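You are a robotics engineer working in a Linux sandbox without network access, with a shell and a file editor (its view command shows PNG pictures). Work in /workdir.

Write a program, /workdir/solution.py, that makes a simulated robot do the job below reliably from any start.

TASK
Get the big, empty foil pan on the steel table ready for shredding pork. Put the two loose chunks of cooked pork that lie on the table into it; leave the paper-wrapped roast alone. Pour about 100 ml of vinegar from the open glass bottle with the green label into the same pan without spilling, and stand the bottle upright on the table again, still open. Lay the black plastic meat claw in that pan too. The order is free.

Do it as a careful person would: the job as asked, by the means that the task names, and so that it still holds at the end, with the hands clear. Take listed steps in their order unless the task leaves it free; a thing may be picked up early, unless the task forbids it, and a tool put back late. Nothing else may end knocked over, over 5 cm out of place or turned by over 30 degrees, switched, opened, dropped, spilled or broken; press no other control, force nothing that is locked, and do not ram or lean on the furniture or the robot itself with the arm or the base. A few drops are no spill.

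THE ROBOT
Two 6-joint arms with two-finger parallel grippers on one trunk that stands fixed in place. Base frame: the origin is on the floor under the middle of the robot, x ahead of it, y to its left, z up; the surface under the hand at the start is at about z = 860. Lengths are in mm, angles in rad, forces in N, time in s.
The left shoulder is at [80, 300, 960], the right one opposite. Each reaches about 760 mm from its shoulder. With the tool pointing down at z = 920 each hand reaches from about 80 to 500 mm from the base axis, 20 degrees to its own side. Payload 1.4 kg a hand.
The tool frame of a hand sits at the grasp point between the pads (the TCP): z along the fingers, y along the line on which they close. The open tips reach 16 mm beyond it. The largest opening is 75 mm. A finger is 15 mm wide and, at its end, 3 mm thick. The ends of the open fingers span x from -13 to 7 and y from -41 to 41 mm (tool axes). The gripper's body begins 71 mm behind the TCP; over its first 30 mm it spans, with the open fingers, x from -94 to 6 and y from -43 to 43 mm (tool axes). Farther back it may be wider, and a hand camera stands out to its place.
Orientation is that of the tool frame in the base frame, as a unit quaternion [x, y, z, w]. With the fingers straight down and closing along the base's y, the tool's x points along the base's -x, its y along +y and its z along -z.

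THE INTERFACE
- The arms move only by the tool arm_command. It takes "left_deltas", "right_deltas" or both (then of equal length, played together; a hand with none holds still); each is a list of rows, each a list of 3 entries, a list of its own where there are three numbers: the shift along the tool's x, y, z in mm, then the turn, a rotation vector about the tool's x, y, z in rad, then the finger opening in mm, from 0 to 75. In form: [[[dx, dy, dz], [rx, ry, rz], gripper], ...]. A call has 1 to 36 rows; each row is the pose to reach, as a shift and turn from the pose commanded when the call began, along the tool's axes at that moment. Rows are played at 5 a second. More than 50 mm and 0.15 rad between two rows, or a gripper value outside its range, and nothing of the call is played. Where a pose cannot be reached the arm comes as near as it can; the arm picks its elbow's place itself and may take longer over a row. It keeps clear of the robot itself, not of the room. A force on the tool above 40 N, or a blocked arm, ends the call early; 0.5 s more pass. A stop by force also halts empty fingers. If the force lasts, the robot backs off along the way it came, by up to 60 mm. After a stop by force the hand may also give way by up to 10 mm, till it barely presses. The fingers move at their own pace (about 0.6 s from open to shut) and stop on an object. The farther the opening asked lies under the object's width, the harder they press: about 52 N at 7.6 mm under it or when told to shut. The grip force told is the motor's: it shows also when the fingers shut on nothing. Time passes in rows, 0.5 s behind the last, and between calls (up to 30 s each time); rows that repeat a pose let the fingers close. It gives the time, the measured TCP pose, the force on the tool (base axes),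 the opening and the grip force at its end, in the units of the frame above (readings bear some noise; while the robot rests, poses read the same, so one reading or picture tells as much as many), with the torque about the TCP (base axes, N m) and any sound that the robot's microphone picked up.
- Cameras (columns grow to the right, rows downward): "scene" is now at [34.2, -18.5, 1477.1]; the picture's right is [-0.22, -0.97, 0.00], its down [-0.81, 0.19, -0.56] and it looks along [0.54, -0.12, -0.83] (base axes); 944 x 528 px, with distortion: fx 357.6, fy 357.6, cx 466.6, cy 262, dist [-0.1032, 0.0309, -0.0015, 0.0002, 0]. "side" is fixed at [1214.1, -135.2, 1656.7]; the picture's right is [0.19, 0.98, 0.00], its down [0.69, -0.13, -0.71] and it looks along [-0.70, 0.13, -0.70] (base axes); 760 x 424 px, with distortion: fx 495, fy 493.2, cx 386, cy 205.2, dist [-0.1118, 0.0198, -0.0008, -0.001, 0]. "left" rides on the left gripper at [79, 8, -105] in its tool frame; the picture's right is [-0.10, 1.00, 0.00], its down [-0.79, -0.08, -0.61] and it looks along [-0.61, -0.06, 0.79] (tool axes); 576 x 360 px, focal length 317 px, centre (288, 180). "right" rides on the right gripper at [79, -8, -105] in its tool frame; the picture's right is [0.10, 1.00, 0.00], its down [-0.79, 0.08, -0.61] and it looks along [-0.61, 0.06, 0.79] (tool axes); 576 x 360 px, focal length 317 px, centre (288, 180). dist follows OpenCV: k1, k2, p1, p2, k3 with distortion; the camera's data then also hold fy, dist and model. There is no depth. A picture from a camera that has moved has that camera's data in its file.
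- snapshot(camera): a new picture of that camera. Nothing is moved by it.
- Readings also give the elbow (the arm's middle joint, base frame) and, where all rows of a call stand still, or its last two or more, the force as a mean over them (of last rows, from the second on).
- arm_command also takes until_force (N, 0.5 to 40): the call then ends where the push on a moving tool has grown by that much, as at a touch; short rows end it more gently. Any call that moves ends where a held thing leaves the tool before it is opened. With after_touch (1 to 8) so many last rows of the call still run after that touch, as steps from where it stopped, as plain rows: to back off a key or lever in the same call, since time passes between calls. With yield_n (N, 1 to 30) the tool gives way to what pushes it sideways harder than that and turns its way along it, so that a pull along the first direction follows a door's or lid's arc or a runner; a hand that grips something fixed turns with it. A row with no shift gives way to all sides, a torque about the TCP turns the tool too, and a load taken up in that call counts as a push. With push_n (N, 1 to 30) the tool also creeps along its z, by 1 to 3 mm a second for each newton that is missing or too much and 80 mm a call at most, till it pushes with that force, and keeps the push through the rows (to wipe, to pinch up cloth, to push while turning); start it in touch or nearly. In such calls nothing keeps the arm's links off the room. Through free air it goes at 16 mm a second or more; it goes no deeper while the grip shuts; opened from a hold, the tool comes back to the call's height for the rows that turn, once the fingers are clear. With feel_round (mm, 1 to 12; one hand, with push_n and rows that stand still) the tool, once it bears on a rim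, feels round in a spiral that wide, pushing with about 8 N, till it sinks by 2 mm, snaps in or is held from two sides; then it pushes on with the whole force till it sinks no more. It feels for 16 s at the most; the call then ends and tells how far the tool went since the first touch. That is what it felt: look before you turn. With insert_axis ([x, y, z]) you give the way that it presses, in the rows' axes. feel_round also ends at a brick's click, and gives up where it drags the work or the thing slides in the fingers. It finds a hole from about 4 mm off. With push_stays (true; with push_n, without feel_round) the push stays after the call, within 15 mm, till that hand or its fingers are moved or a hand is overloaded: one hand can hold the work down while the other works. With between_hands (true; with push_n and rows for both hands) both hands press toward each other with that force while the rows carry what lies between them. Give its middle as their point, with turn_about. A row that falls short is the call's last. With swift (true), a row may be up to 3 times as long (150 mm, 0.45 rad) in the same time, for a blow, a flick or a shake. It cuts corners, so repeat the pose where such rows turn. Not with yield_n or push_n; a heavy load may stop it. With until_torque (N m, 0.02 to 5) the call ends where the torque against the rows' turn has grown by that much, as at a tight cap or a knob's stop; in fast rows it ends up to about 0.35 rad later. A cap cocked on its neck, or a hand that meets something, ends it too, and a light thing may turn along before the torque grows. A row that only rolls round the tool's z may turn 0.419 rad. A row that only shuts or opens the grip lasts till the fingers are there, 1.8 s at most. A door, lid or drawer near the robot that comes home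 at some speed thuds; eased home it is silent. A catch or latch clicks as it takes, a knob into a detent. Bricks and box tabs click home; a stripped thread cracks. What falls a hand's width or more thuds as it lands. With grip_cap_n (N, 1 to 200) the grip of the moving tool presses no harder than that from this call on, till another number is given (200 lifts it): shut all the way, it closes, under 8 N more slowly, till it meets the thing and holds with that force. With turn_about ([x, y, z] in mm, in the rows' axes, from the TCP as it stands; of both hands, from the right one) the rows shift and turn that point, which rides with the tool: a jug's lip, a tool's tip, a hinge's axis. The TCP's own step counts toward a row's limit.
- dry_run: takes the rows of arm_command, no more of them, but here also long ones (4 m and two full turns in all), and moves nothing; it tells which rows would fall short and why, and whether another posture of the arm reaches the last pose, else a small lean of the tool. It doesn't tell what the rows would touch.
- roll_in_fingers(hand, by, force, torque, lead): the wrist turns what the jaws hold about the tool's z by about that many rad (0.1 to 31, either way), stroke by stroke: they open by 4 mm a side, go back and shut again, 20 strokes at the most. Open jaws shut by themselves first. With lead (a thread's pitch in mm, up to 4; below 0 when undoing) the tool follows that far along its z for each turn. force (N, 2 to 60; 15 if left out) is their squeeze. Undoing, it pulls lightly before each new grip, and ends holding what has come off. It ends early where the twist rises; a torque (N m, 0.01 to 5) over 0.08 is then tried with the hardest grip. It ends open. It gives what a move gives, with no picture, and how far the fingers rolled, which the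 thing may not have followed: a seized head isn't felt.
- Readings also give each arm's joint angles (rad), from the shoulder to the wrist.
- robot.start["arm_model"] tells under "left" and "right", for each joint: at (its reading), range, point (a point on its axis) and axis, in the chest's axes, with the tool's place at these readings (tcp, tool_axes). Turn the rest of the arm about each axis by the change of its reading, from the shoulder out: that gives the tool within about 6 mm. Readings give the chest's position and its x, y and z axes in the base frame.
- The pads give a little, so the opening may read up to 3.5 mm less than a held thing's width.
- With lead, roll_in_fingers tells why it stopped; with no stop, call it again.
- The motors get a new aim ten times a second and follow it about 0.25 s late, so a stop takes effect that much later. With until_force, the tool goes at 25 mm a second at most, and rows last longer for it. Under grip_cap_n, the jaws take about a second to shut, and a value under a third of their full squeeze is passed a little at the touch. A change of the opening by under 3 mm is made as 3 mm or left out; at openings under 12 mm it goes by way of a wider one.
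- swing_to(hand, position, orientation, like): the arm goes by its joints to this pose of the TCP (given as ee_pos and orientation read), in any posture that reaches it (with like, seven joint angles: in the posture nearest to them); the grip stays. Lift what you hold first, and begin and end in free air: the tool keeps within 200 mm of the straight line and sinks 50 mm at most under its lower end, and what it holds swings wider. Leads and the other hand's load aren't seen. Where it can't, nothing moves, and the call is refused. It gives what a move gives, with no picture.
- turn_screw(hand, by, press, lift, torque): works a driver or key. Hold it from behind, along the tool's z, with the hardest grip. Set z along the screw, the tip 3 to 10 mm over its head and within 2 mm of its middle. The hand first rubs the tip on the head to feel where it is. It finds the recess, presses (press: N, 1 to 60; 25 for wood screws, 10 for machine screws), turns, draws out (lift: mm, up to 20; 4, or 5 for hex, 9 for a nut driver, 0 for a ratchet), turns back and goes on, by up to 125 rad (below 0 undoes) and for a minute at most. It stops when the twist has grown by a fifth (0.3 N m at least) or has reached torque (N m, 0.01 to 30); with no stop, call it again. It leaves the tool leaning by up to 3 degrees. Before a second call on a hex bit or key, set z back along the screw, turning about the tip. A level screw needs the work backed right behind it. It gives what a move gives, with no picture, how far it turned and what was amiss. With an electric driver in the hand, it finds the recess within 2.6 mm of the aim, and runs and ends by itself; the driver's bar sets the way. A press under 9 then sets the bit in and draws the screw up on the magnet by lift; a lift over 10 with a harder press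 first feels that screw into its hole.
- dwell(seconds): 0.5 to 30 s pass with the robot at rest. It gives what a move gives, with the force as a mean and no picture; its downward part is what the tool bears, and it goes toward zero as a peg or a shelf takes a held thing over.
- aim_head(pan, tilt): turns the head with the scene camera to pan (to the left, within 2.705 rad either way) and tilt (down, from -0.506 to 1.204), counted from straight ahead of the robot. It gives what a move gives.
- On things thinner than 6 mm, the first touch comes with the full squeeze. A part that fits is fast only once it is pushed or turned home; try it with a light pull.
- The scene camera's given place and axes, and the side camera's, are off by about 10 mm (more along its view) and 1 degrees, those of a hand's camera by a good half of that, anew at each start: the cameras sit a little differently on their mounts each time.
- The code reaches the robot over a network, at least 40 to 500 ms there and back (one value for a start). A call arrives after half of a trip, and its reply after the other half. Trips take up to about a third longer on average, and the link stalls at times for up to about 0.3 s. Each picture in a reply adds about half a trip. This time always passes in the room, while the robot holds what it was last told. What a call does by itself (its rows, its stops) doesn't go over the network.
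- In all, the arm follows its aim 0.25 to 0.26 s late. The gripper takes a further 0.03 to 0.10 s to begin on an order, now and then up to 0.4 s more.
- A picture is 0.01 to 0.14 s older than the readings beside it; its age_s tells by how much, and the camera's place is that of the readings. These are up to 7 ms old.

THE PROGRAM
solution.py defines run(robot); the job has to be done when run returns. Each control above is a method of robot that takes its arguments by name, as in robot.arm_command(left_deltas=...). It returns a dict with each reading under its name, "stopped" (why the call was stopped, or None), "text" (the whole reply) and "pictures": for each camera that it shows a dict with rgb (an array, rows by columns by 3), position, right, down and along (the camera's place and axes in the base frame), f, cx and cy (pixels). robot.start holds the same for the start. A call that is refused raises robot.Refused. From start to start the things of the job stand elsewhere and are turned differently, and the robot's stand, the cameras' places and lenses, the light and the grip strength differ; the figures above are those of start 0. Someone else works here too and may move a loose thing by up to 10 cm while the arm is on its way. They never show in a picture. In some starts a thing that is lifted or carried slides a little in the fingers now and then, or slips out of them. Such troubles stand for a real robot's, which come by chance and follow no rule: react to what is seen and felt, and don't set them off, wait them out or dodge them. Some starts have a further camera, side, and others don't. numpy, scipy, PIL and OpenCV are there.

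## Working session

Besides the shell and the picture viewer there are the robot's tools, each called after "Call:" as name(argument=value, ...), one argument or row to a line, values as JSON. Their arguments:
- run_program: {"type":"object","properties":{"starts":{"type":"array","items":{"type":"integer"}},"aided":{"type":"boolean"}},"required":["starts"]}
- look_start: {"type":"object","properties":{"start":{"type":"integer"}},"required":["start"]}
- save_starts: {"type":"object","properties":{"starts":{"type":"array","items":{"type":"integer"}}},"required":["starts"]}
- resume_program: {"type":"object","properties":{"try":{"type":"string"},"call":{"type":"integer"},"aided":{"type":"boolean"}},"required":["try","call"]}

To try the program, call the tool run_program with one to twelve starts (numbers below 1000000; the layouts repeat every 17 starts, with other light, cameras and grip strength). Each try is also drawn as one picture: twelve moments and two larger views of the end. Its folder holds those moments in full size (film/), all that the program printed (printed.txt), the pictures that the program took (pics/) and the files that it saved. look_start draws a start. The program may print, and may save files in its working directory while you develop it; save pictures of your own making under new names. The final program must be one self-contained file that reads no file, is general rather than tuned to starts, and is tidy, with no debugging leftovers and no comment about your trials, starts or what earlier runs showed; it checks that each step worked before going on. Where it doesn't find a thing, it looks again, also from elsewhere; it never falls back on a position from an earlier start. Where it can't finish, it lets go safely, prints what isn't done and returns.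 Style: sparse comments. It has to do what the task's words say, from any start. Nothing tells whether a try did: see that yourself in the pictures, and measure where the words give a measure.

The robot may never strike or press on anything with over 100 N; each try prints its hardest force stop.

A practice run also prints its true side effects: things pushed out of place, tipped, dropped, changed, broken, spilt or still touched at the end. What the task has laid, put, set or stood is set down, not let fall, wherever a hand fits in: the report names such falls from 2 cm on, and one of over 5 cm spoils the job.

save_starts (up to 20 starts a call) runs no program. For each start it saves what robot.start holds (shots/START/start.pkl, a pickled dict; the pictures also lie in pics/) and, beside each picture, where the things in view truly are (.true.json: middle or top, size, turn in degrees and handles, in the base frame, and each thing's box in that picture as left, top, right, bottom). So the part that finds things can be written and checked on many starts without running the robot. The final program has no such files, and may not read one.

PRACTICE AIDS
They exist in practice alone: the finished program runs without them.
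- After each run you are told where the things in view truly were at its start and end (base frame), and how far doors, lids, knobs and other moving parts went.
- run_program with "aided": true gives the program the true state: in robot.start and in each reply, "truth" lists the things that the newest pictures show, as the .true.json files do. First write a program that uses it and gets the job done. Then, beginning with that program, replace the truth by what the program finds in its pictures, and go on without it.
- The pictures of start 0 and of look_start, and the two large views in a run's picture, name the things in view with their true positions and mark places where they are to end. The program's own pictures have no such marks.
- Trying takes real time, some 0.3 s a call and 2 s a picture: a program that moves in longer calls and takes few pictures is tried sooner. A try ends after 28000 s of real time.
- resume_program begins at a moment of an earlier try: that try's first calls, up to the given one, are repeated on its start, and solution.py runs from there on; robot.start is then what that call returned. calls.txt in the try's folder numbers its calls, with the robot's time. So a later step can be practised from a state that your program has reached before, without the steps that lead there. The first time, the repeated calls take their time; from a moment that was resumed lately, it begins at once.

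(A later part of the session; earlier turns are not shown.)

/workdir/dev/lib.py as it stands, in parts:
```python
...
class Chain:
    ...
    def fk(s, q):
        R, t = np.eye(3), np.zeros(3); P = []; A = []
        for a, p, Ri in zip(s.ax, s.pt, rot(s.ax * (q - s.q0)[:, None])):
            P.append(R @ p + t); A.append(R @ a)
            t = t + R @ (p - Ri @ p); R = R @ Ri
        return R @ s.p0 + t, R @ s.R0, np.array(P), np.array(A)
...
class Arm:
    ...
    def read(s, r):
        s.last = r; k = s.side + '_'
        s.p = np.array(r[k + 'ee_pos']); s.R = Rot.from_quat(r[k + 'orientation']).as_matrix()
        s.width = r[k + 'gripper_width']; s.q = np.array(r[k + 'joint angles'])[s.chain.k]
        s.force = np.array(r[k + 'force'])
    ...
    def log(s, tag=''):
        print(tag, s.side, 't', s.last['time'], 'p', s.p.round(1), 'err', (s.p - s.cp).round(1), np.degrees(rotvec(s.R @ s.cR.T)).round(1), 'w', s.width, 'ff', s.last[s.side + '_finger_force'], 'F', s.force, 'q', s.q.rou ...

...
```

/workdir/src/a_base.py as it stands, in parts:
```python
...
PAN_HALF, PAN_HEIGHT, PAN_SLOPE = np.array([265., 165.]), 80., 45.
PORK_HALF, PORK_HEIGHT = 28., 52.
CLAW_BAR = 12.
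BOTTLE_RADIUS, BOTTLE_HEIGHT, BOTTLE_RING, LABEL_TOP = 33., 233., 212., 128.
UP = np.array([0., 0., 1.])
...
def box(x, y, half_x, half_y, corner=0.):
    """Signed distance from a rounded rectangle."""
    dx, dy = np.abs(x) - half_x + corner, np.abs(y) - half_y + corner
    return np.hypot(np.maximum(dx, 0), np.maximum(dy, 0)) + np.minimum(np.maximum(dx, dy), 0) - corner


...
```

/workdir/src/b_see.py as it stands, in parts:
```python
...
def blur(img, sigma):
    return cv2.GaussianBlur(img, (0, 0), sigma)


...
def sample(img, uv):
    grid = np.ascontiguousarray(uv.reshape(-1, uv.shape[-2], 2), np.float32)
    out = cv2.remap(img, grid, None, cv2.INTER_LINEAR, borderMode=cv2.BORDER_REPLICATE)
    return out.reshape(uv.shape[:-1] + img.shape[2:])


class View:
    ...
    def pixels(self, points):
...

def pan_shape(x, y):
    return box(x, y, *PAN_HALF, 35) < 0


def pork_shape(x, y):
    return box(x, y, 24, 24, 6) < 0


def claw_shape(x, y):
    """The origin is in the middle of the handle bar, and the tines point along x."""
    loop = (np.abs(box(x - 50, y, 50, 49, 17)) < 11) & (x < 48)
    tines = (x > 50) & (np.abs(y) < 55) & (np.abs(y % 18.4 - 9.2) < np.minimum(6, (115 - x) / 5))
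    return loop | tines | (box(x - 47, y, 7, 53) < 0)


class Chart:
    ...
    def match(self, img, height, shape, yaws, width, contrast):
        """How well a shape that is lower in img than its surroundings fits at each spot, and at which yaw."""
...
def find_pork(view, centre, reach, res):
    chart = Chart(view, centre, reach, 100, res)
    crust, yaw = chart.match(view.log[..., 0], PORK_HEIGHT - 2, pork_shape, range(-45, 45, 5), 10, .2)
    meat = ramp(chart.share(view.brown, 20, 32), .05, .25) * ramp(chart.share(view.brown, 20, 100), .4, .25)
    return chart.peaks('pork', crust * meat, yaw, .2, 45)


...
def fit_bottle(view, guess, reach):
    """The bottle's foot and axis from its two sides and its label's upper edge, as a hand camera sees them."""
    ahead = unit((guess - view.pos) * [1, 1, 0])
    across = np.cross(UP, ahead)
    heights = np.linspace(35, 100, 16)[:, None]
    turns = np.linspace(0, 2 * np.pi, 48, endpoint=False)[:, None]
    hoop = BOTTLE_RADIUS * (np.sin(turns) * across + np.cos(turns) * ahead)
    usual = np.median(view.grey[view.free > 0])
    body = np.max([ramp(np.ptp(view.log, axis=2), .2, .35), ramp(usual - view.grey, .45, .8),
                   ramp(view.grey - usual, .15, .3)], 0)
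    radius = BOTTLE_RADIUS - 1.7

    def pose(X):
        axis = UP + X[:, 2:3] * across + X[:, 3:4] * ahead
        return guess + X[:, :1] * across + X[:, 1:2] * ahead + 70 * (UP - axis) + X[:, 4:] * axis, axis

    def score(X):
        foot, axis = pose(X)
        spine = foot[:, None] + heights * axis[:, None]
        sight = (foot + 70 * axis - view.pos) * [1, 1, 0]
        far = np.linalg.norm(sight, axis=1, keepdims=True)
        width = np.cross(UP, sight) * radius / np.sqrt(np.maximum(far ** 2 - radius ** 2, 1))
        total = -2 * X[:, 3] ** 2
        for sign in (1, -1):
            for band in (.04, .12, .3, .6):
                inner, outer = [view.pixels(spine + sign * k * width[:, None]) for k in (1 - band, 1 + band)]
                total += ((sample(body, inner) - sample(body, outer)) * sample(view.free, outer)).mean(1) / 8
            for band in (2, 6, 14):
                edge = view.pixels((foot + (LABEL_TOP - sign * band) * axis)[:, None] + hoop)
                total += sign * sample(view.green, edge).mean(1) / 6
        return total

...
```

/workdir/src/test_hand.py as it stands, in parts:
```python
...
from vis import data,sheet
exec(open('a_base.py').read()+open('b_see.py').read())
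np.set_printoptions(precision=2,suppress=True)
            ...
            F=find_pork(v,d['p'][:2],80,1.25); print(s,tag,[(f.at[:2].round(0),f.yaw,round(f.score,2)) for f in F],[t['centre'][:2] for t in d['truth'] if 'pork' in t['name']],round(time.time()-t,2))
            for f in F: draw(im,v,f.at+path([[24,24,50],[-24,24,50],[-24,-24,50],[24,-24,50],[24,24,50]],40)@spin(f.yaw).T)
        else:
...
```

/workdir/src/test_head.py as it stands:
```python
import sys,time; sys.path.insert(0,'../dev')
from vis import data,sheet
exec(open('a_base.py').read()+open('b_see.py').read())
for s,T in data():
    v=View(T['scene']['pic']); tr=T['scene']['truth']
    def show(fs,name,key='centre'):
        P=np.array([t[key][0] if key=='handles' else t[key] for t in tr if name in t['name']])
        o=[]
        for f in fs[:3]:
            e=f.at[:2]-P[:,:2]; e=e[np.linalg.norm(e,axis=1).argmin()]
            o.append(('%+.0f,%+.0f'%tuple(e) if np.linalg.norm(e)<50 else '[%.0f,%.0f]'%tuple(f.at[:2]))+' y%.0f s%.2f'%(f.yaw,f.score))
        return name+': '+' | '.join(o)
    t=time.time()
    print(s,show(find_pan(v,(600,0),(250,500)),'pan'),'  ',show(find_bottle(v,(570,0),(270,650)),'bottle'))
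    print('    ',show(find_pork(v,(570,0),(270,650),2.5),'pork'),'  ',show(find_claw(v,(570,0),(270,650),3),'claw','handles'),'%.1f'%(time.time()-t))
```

View /tmp/p.png

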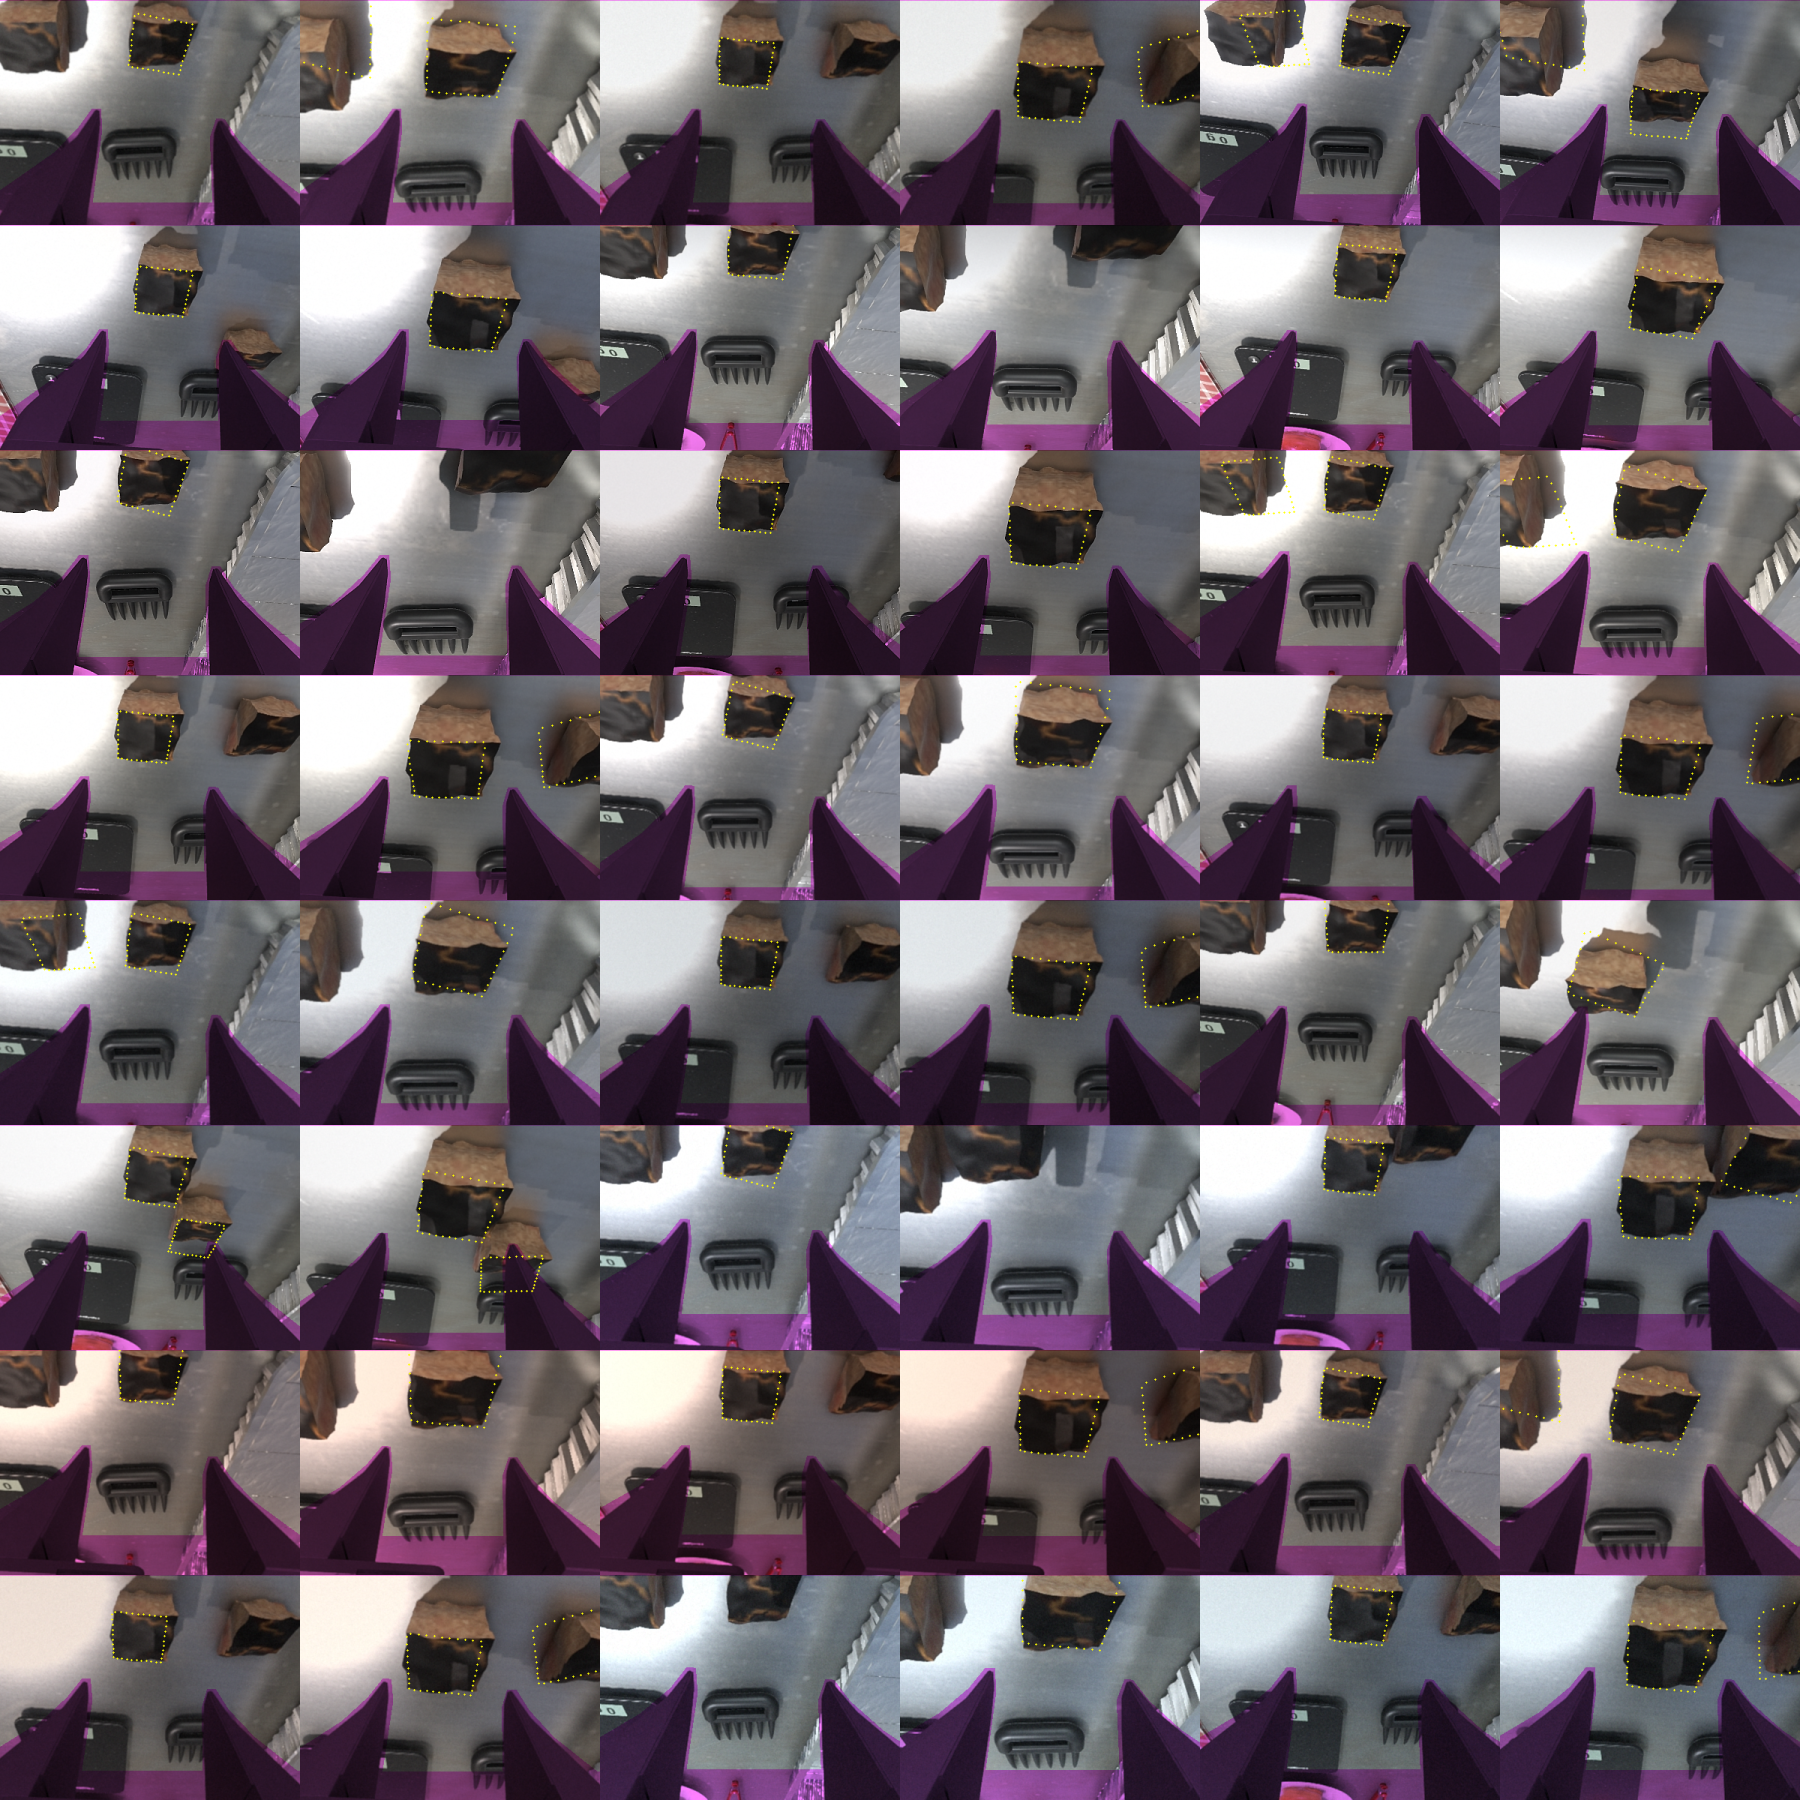

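View /tmp/c.png

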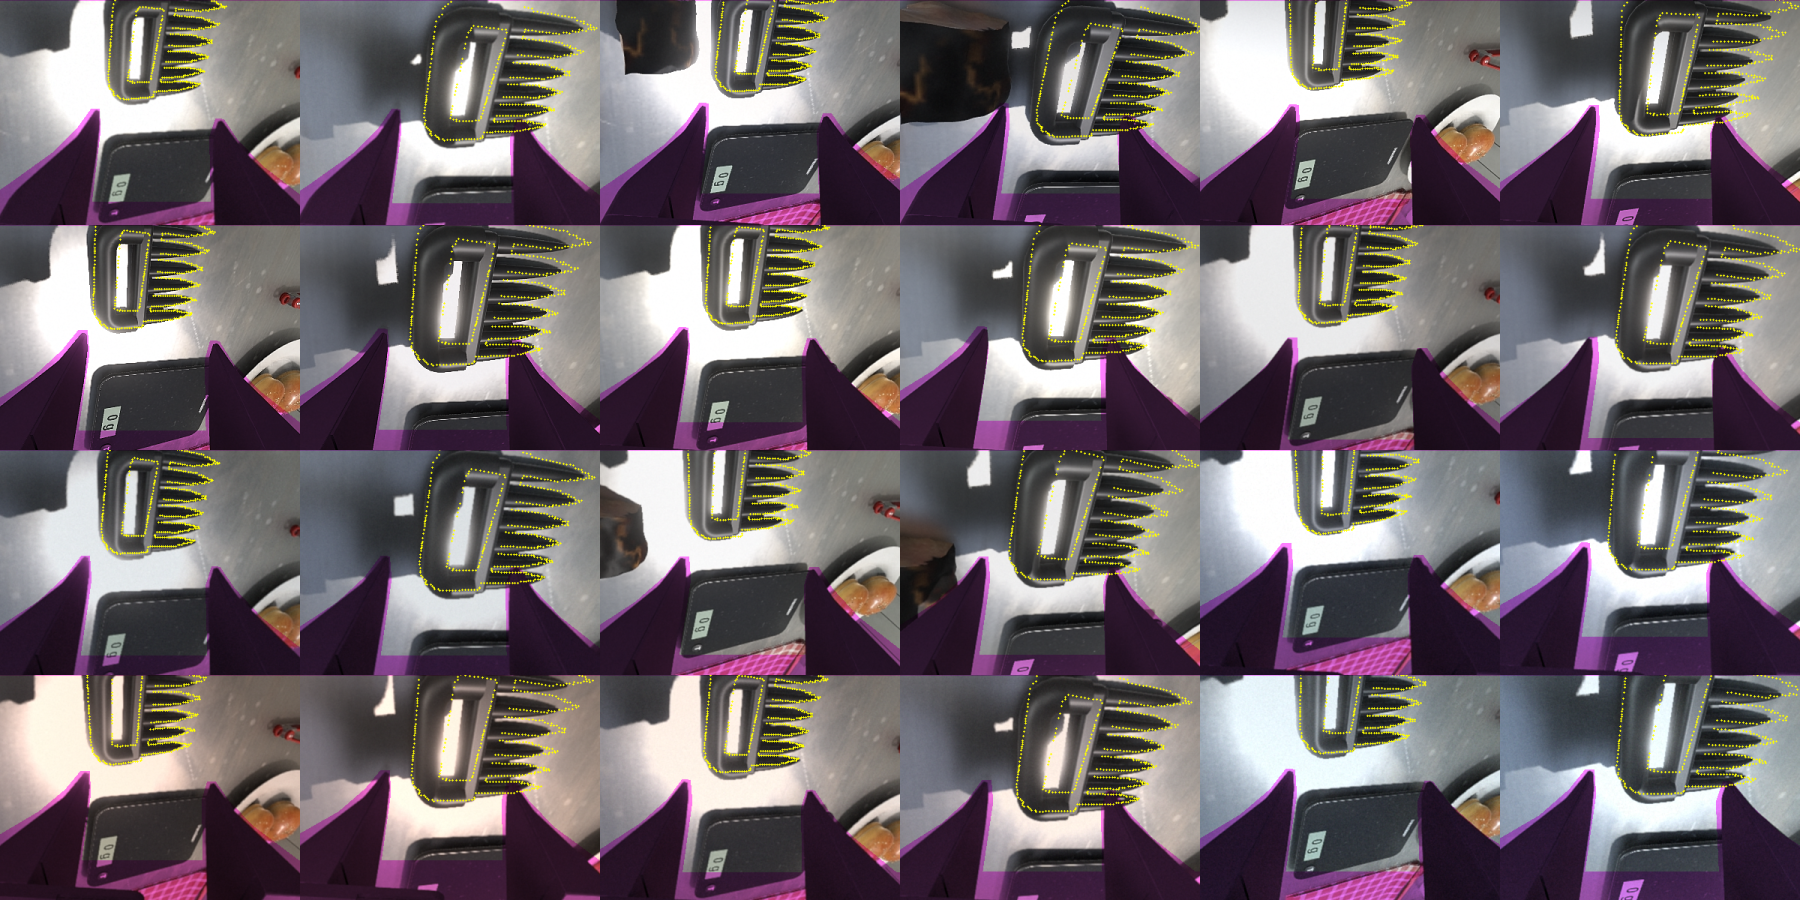

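```bash
cd /workdir/src; python - <<'E'
s=open('b_see.py').read()
s=s.replace("        total = -2 * X[:, 3] ** 2\n","""        neck = view.pixels((foot + BOTTLE_RING * axis)[:, None] + hoop * .42)
        total = .5 * sample(ring, neck).mean(1) - 2 * X[:, 3] ** 2 - (X[:, 1] / 120) ** 2 - (X[:, 4] / 150) ** 2
""").replace("    radius = BOTTLE_RADIUS - 1.7\n","    ring = blur(view.green, 2.5)\n    radius = BOTTLE_RADIUS - 1.7\n").replace("np.linspace(35, 100, 16)","np.linspace(30, 88, 12)")
s=s.replace("(115 - x) / 5","(111 - x) / 5")
s=s.replace('''def pan_shape(x, y):
    return box(x, y, *PAN_HALF, 35) < 0


def pork_shape(x, y):
    return box(x, y, 24, 24, 6) < 0
''','''def crust_shape(x, y):
    return box(x, y, 21, 25, 6) < 0
''').replace("chart.match(view.log[..., 0], PORK_HEIGHT - 2, pork_shape, range(-45, 45, 5), 10, .2)","chart.match(view.log[..., 0] + .4 * blur(view.brown, 2), PORK_HEIGHT - 3, crust_shape,\n                             range(-90, 90, 6), 10, .25)")
open('b_see.py','w').write(s)
E
sed -i 's/\[\[24,24,50\],\[-24,24,50\],\[-24,-24,50\],\[24,-24,50\],\[24,24,50\]\]/[[21,25,49],[-21,25,49],[-21,-25,49],[21,-25,49],[21,25,49]]/' test_hand.py
python test_hand.py b | paste - - -;  python test_hand.py p | sed 's/np.float64//g; s/array//g; s/[][()]//g' | awk '{print $1,$2,$3,$4,$5,$6}' | paste - - - -; python test_head.py | grep '^ ' | cut -c1-100
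```

```text
0 b1 [  7. -13.  18.] [-1.3  0.8] 0.96 0.66	0 b2 [ 0. -9. 17.] [ 0.2 -1.3] 1.02 0.64	0 b3 [-4. -1.  9.] [-1.   0.3] 0.9 0.64
2 b1 [ 3.  4. 12.] [-0.2  0.3] 1.02 0.66	2 b2 [ 1. -1. 18.] [ 1.8 -1.3] 0.93 0.67	2 b3 [-5.  1. 13.] [-0.5  1. ] 0.89 0.66
3 b1 [ 4. -3.  2.] [ 4.5 -1.5] 0.99 0.67	3 b2 [ 5. -4.  4.] [ 4.  -0.2] 0.92 0.65	3 b3 [ 4. -3.  8.] [ 4.9 -0.5] 0.89 0.66
5 b1 [  9. -23. -14.] [-3.1  2.1] 1.02 0.63	5 b2 [ 19. -18.  -9.] [-0.1 -0.7] 0.81 0.64	5 b3 [12. -7.  3.] [ 1.1 -2. ] 0.67 0.65
7 b1 [  2. -11. -22.] [3.8 3.7] 1.0 0.65	7 b2 [ 15. -11. -11.] [5.8 2.5] 0.84 0.67	7 b3 [19. -6. -1.] [6.1 1.4] 0.86 0.67
8 b1 [ 6.  5. 11.] [-2.9 -4.3] 0.95 0.65	8 b2 [ 2.  3. 14.] [-2.7 -4.3] 0.99 0.65	8 b3 [-5.  4.  1.] [-6.2 -0.8] 0.93 0.65
9 b1 [-7.  4.  3.] [-3.2  1.5] 1.04 0.66	9 b2 [10. -7. 13.] [-0.7  0.2] 1.06 0.66	9 b3 [-3.  0.  3.] [-0.6  0.2] 0.77 0.67
10 b1 [ 3. -3. 17.] [-4.9 -1.2] 1.01 0.67	10 b2 [-3. -4. 21.] [-3.3 -3.3] 0.97 0.67	10 b3 [-9.  1.  5.] [-6.4  1.6] 0.88 0.68
12 b1 [-2.  3.  8.] [-2.7  0.2] 1.02 0.67	12 b2 [-2. -1. 10.] [-1.6 -1.3] 0.89 0.65	12 b3 [-5. -1. 14.] [-0.2 -2.7] 0.97 0.65
14 b1 [ 4.  3. 13.] [-1.  -0.5] 0.94 0.66	14 b2 [ 1.  0. 18.] [ 0.6 -1.8] 0.95 0.68	14 b3 [-3. -1. 18.] [ 0.1 -0.1] 0.9 0.66
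16 b1 [-0.  8.  7.] [-0.9  1.5] 0.97 0.64	16 b2 [-0.  0. 13.] [ 1.8 -0.1] 0.96 0.65	16 b3 [-5. -1. 13.] [0.8 1.5] 0.91 0.66
29 b1 [-1. -1.  9.] [-2.6  1.4] 0.92 0.63	29 b2 [-5.  0. 11.] [-1.5 -1.4] 0.88 0.63	29 b3 [-5. -2. 12.] [-1.6 -0.6] 0.95 0.64
0 p0a 429., -264., 0.0, 0.48	0 p0b 425., -261., 0.0, 0.43,	0 p1a 444., -392., 0.0, 0.5	0 p1b 442., -385., 0.0, 0.52,
2 p0a 428., -255., 0.0, 0.48,	2 p0b 459., -258., 0.0, 0.33,	2 p1a 447., -380., 0.0, 0.48	2 p1b 444., -382., 0.0, 0.51
3 p0a 413., -260., -12.0, 0.34	3 p0b 391.0, -224.0, 432.0, -380.0	3 p1a 428., -374., 0.0, 0.48	3 p1b 430., -374., 0.0, 0.52
5 p0a 422., -165., 0.0, 0.43	5 p0b 391.0, -126.0, 432.0, -280.0	5 p1a 437., -284., 0.0, 0.48	5 p1b 435., -283., 6.0, 0.51
7 p0a 430., -260., 0.0, 0.51	7 p0b 425., -260., 0.0, 0.47	7 p1a 447., -385., 0.0, 0.51	7 p1b 444., -383., 0.0, 0.52,
8 p0a 424., -264., 0.0, 0.43	8 p0b 423., -263., 0.0, 0.36	8 p1a 439., -384., 0.0, 0.48	8 p1b 435., -382., 6.0, 0.53
9 p0a 429., -158., 0.0, 0.49,	9 p0b 424., -158., -6.0, 0.45	9 p1a 447., -284., 0.0, 0.5	9 p1b 443., -282., 0.0, 0.51,
10 p0a 418., -259., 0.0, 0.36	10 p0b 456., -293., 0.0, 0.31	10 p1a 432., -376., 0.0, 0.47,	10 p1b 431., -377., 0.0, 0.53,
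12 p0a 421., -363., 0.0, 0.37	12 p0b 415.0, -409.0, 432.0, -480.0	12 p1a 432., -481., 6.0, 0.48	12 p1b 435., -480., 6.0, 0.55,
14 p0a 420., -265., 0.0, 0.38	14 p0b 420., -262., 0.0, 0.37	14 p1a 432., -382., 6.0, 0.48	14 p1b 433., -381., 6.0, 0.53,
16 p0a 432., -263., 0.0, 0.49	16 p0b 425., -262., 0.0, 0.45,	16 p1a 449., -390., 0.0, 0.5	16 p1b 445., -387., 0.0, 0.51,
29 p0a 436.0, -360.0, 432.0, -480.0	29 p0b 421., -360., 0.0, 0.38	29 p1a 433., -480., 6.0, 0.48	29 p1b 434., -479., 6.0, 0.54
     pork: +10,+35 y6 s0.41 | -8,+32 y6 s0.38 | [305,-550] y-78 s0.26    claw: -9,+39 y6 s0.39 | [73
     pork: +0,+12 y6 s0.41 | -21,+15 y6 s0.39    claw: -18,+21 y6 s0.46 | [726,-243] y-180 s0.26 | [
     pork: +3,-12 y6 s0.43 | -18,-5 y6 s0.38    claw: -12,+0 y6 s0.41 | [735,-258] y-174 s0.25 | [63
     pork: -18,+15 y6 s0.44 | +6,+12 y6 s0.43    claw: -15,+23 y6 s0.41 | [735,-132] y-174 s0.26 | [
     pork: +0,+5 y6 s0.42 | -21,+8 y6 s0.39    claw: -18,+12 y6 s0.42 | [729,-243] y-174 s0.26 | [62
     pork: +20,-8 y6 s0.44 | -4,+2 y6 s0.39 | [302,-638] y-6 s0.25    claw: +6,+9 y6 s0.44 | [654,-3
     pork: +16,+18 y6 s0.42 | -6,+18 y6 s0.40 | [310,648] y48 s0.24    claw: -3,+23 y6 s0.44 | [744,
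     pork: -2,-8 y6 s0.41 | -26,-2 y6 s0.36    claw: -21,+6 y6 s0.44 | [723,-252] y-174 s0.27 | [624
     pork: -14,-10 y6 s0.43 | +13,-22 y6 s0.42 | -2,+20 y48 s0.23    claw: -6,-11 y12 s0.38 | [642,-
     pork: -20,+12 y6 s0.42 | -41,+15 y6 s0.39    claw: -39,+24 y6 s0.45 | [699,-240] y-180 s0.25 | 
     pork: +8,-8 y6 s0.43 | -14,-2 y6 s0.40    claw: -9,+3 y6 s0.45 | [741,-261] y-180 s0.27 | [636,
     pork: +3,+12 y6 s0.43 | -18,+15 y6 s0.38 | [588,630] y18 s0.20    claw: -18,+22 y6 s0.40 | [627
```

View /tmp/b.png

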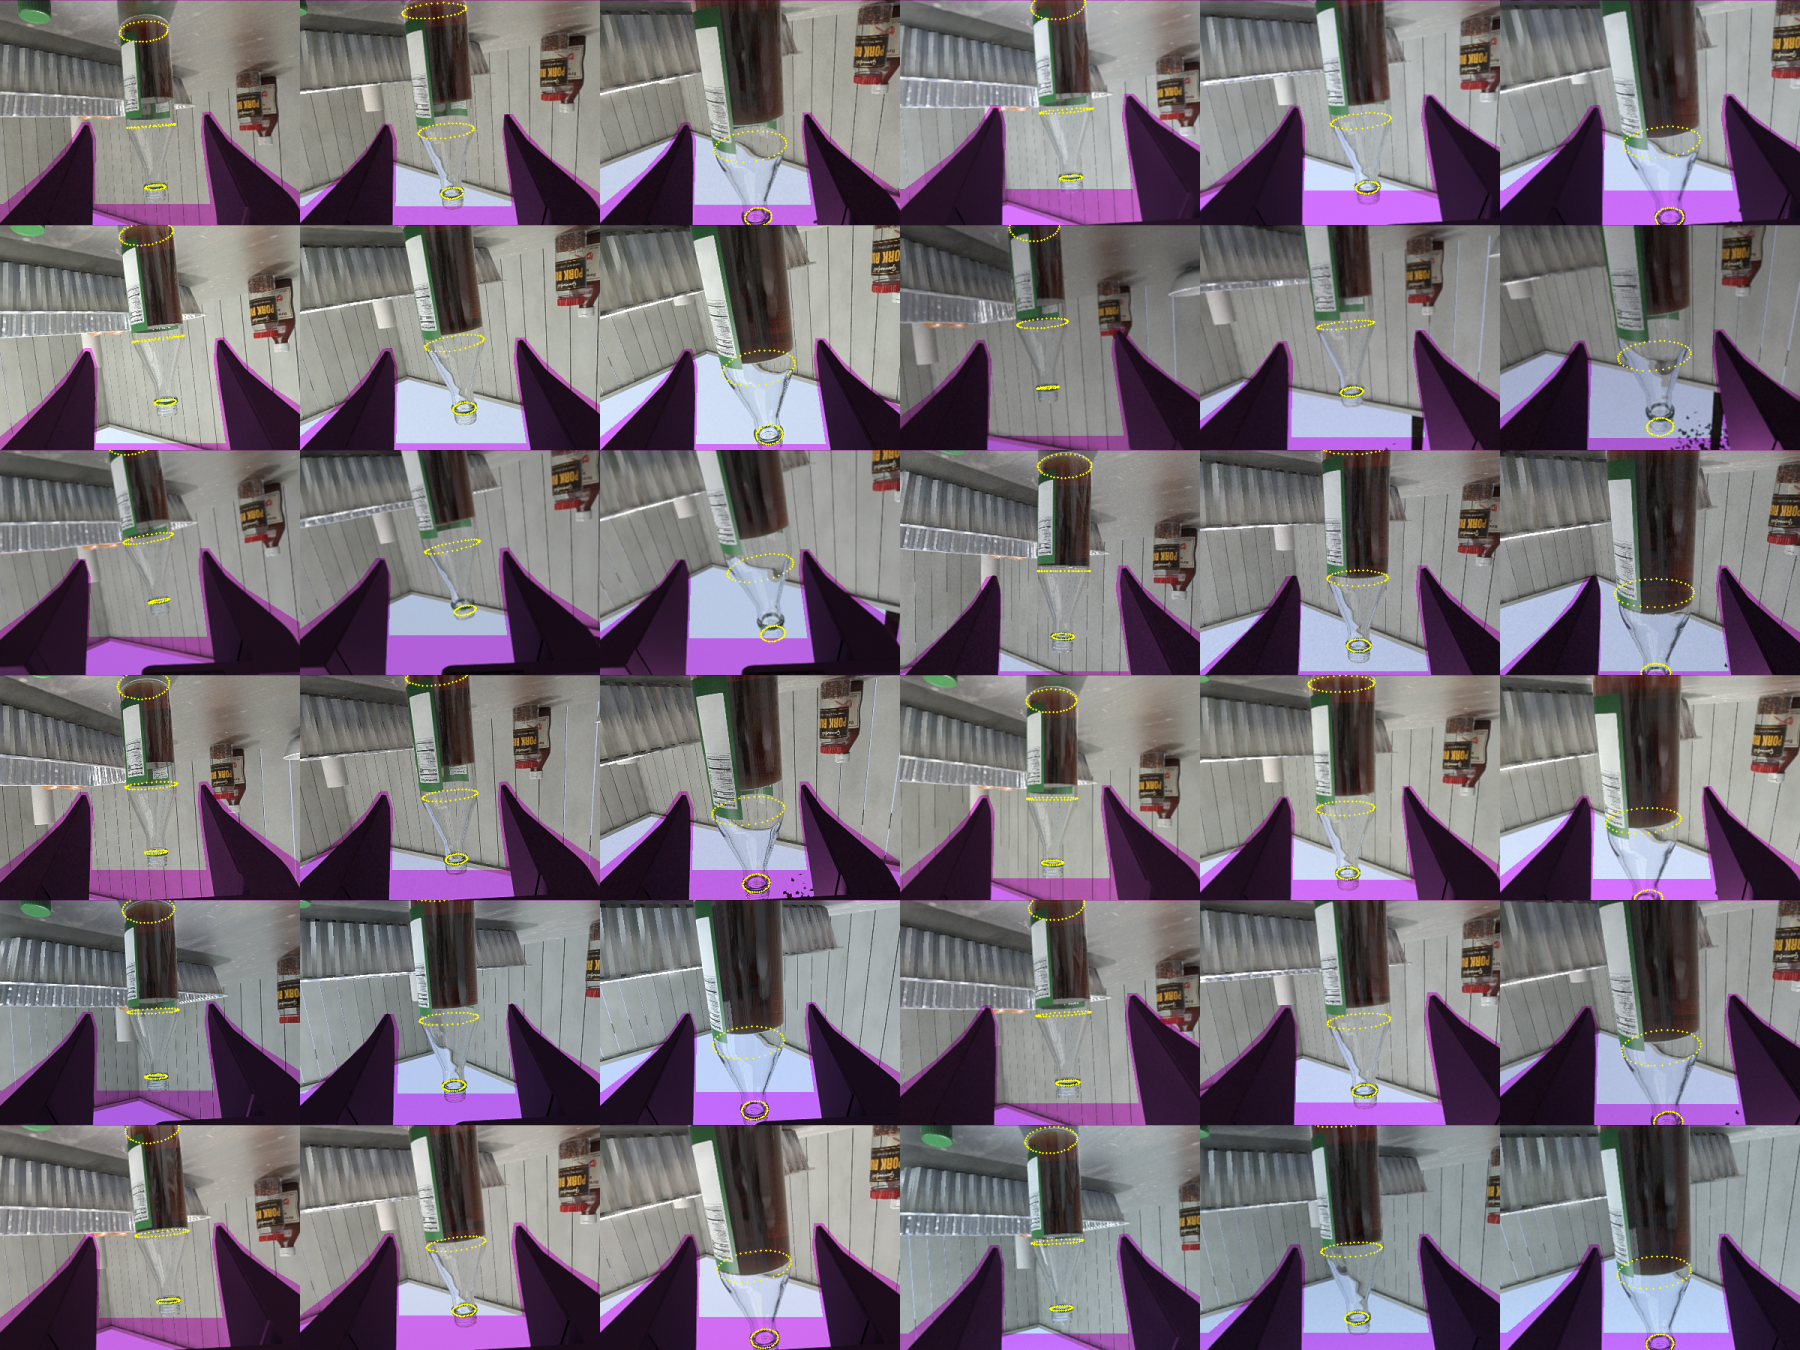

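```bash
cd /workdir/src; sed -i 's/33., 233., 212., 128./33., 233., 219., 125./' a_base.py; python test_hand.py b | paste - - - | cut -c1-150; cd ../dev; python - <<'E'
from lib import *
np.set_printoptions(precision=2,suppress=True)
S=pickle.load(open('../shots/0/start.pkl','rb'))
c=Chain(S,'left'); p,R,P,A=c.fk(c.q0)
print((P-p)@R, A@R, c.range, P, sep='\n')
E
grep -h -i -A12 'side eff' ../runs/008_start2/printed.txt | head -30; ls ../runs/008_start2
```

```text
0 b1 [  6. -12.  10.] [-1.   0.4] 1.03 0.64	0 b2 [ 0. -8.  9.] [ 0.  -1.1] 1.02 0.63	0 b3 [-5. -1.  2.] [-0.7 -1.1] 0.92 0.64
2 b1 [4. 3. 5.] [0.4 0.1] 1.07 0.64	2 b2 [-1.  1. 18.] [-0.8  1.2] 0.92 0.65	2 b3 [-4. -0. 11.] [1.  0.1] 0.9 0.64
3 b1 [ 4. -3. -3.] [ 5.6 -2.6] 1.05 0.64	3 b2 [ 4. -2.  8.] [3.3 0.9] 0.9 0.65	3 b3 [ 3. -1. 15.] [2. 2.] 0.87 0.65
5 b1 [ 13. -26. -17.] [ 1.4 -1.2] 1.07 0.63	5 b2 [ 22. -21. -10.] [ 3.3 -3.1] 0.85 0.64	5 b3 [14. -8.  3.] [ 3.2 -3.4] 0.67 0.63
7 b1 [  7. -17. -26.] [ 8.1 -1. ] 0.97 0.67	7 b2 [ 15. -12. -16.] [6.4 2.1] 0.84 0.64	7 b3 [20. -7. -6.] [7.  0.7] 0.85 0.67
8 b1 [6. 7. 3.] [-3.2 -3.9] 1.0 0.67	8 b2 [ 3.  2. 11.] [-1.3 -5.7] 0.98 0.66	8 b3 [-1.  1.  8.] [-3.3 -2.9] 0.94 0.66
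9 b1 [14. -8.  5.] [ 0.3 -0.9] 1.14 0.69	9 b2 [13. -9. 13.] [ 2.6 -2.3] 1.06 0.69	9 b3 [-2. -1.  2.] [ 1.5 -1.6] 0.79 0.75
10 b1 [ 7. -6. 14.] [-2.  -3.9] 1.1 0.68	10 b2 [-2. -4. 17.] [-2.1 -4.5] 0.96 0.66	10 b3 [-8. -1. 10.] [-4.  -1.8] 0.89 0.64
12 b1 [ 2. -2.  7.] [ 1.  -5.3] 1.06 0.64	12 b2 [-1. -3. 10.] [ 0.9 -4.6] 0.9 0.64	12 b3 [-7.  3. 14.] [-2.9  2.3] 0.94 0.64
14 b1 [ 8. -1. 10.] [ 2.4 -3.5] 1.0 0.63	14 b2 [ 3. -2. 18.] [ 3.1 -4.4] 0.94 0.62	14 b3 [-2. -1. 16.] [ 1.  -1.3] 0.89 0.61
16 b1 [3. 5. 3.] [ 2.8 -1.5] 1.04 0.61	16 b2 [ 2. -2. 13.] [ 4.5 -2.5] 0.96 0.62	16 b3 [-5. -1.  7.] [1.2 0.8] 0.93 0.62
29 b1 [ 2. -5.  7.] [ 0.5 -3.2] 0.95 0.64	29 b2 [-4. -2. 11.] [ 0.9 -4.1] 0.87 0.65	29 b3 [-5. -2.  9.] [-0.8 -1.9] 0.94 0.65
[[ 246.03    0.1   -34.54]
 [ 225.94   -0.18  -75.39]
 [ 189.08   -2.06 -336.81]
 [ -43.92   -0.57 -240.31]
 [ -83.45    0.09 -166.32]
 [ -43.98   -0.01 -131.01]]
[[ 0.    0.01  1.  ]
 [ 0.    1.   -0.01]
 [ 0.    1.   -0.01]
 [ 0.    1.   -0.01]
 [-1.    0.   -0.  ]
 [-0.   -0.   -1.  ]]
[[-2.58  3.02]
 [-1.54  2.06]
 [ 0.03  3.05]
 [-1.54  1.54]
 [ 0.03  3.11]
 [-2.06  2.06]]
[[  60.1  300.   919.1]
 [  80.1  299.9  960. ]
 [ 116.4  299.8 1221.5]
 [ 349.6  298.9 1125.5]
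 [ 389.3  298.7 1051.6]
 [ 349.9  298.6 1016.2]]
calls.txt
data.pkl
film
film.png
pics
printed.txt
solution.py
```

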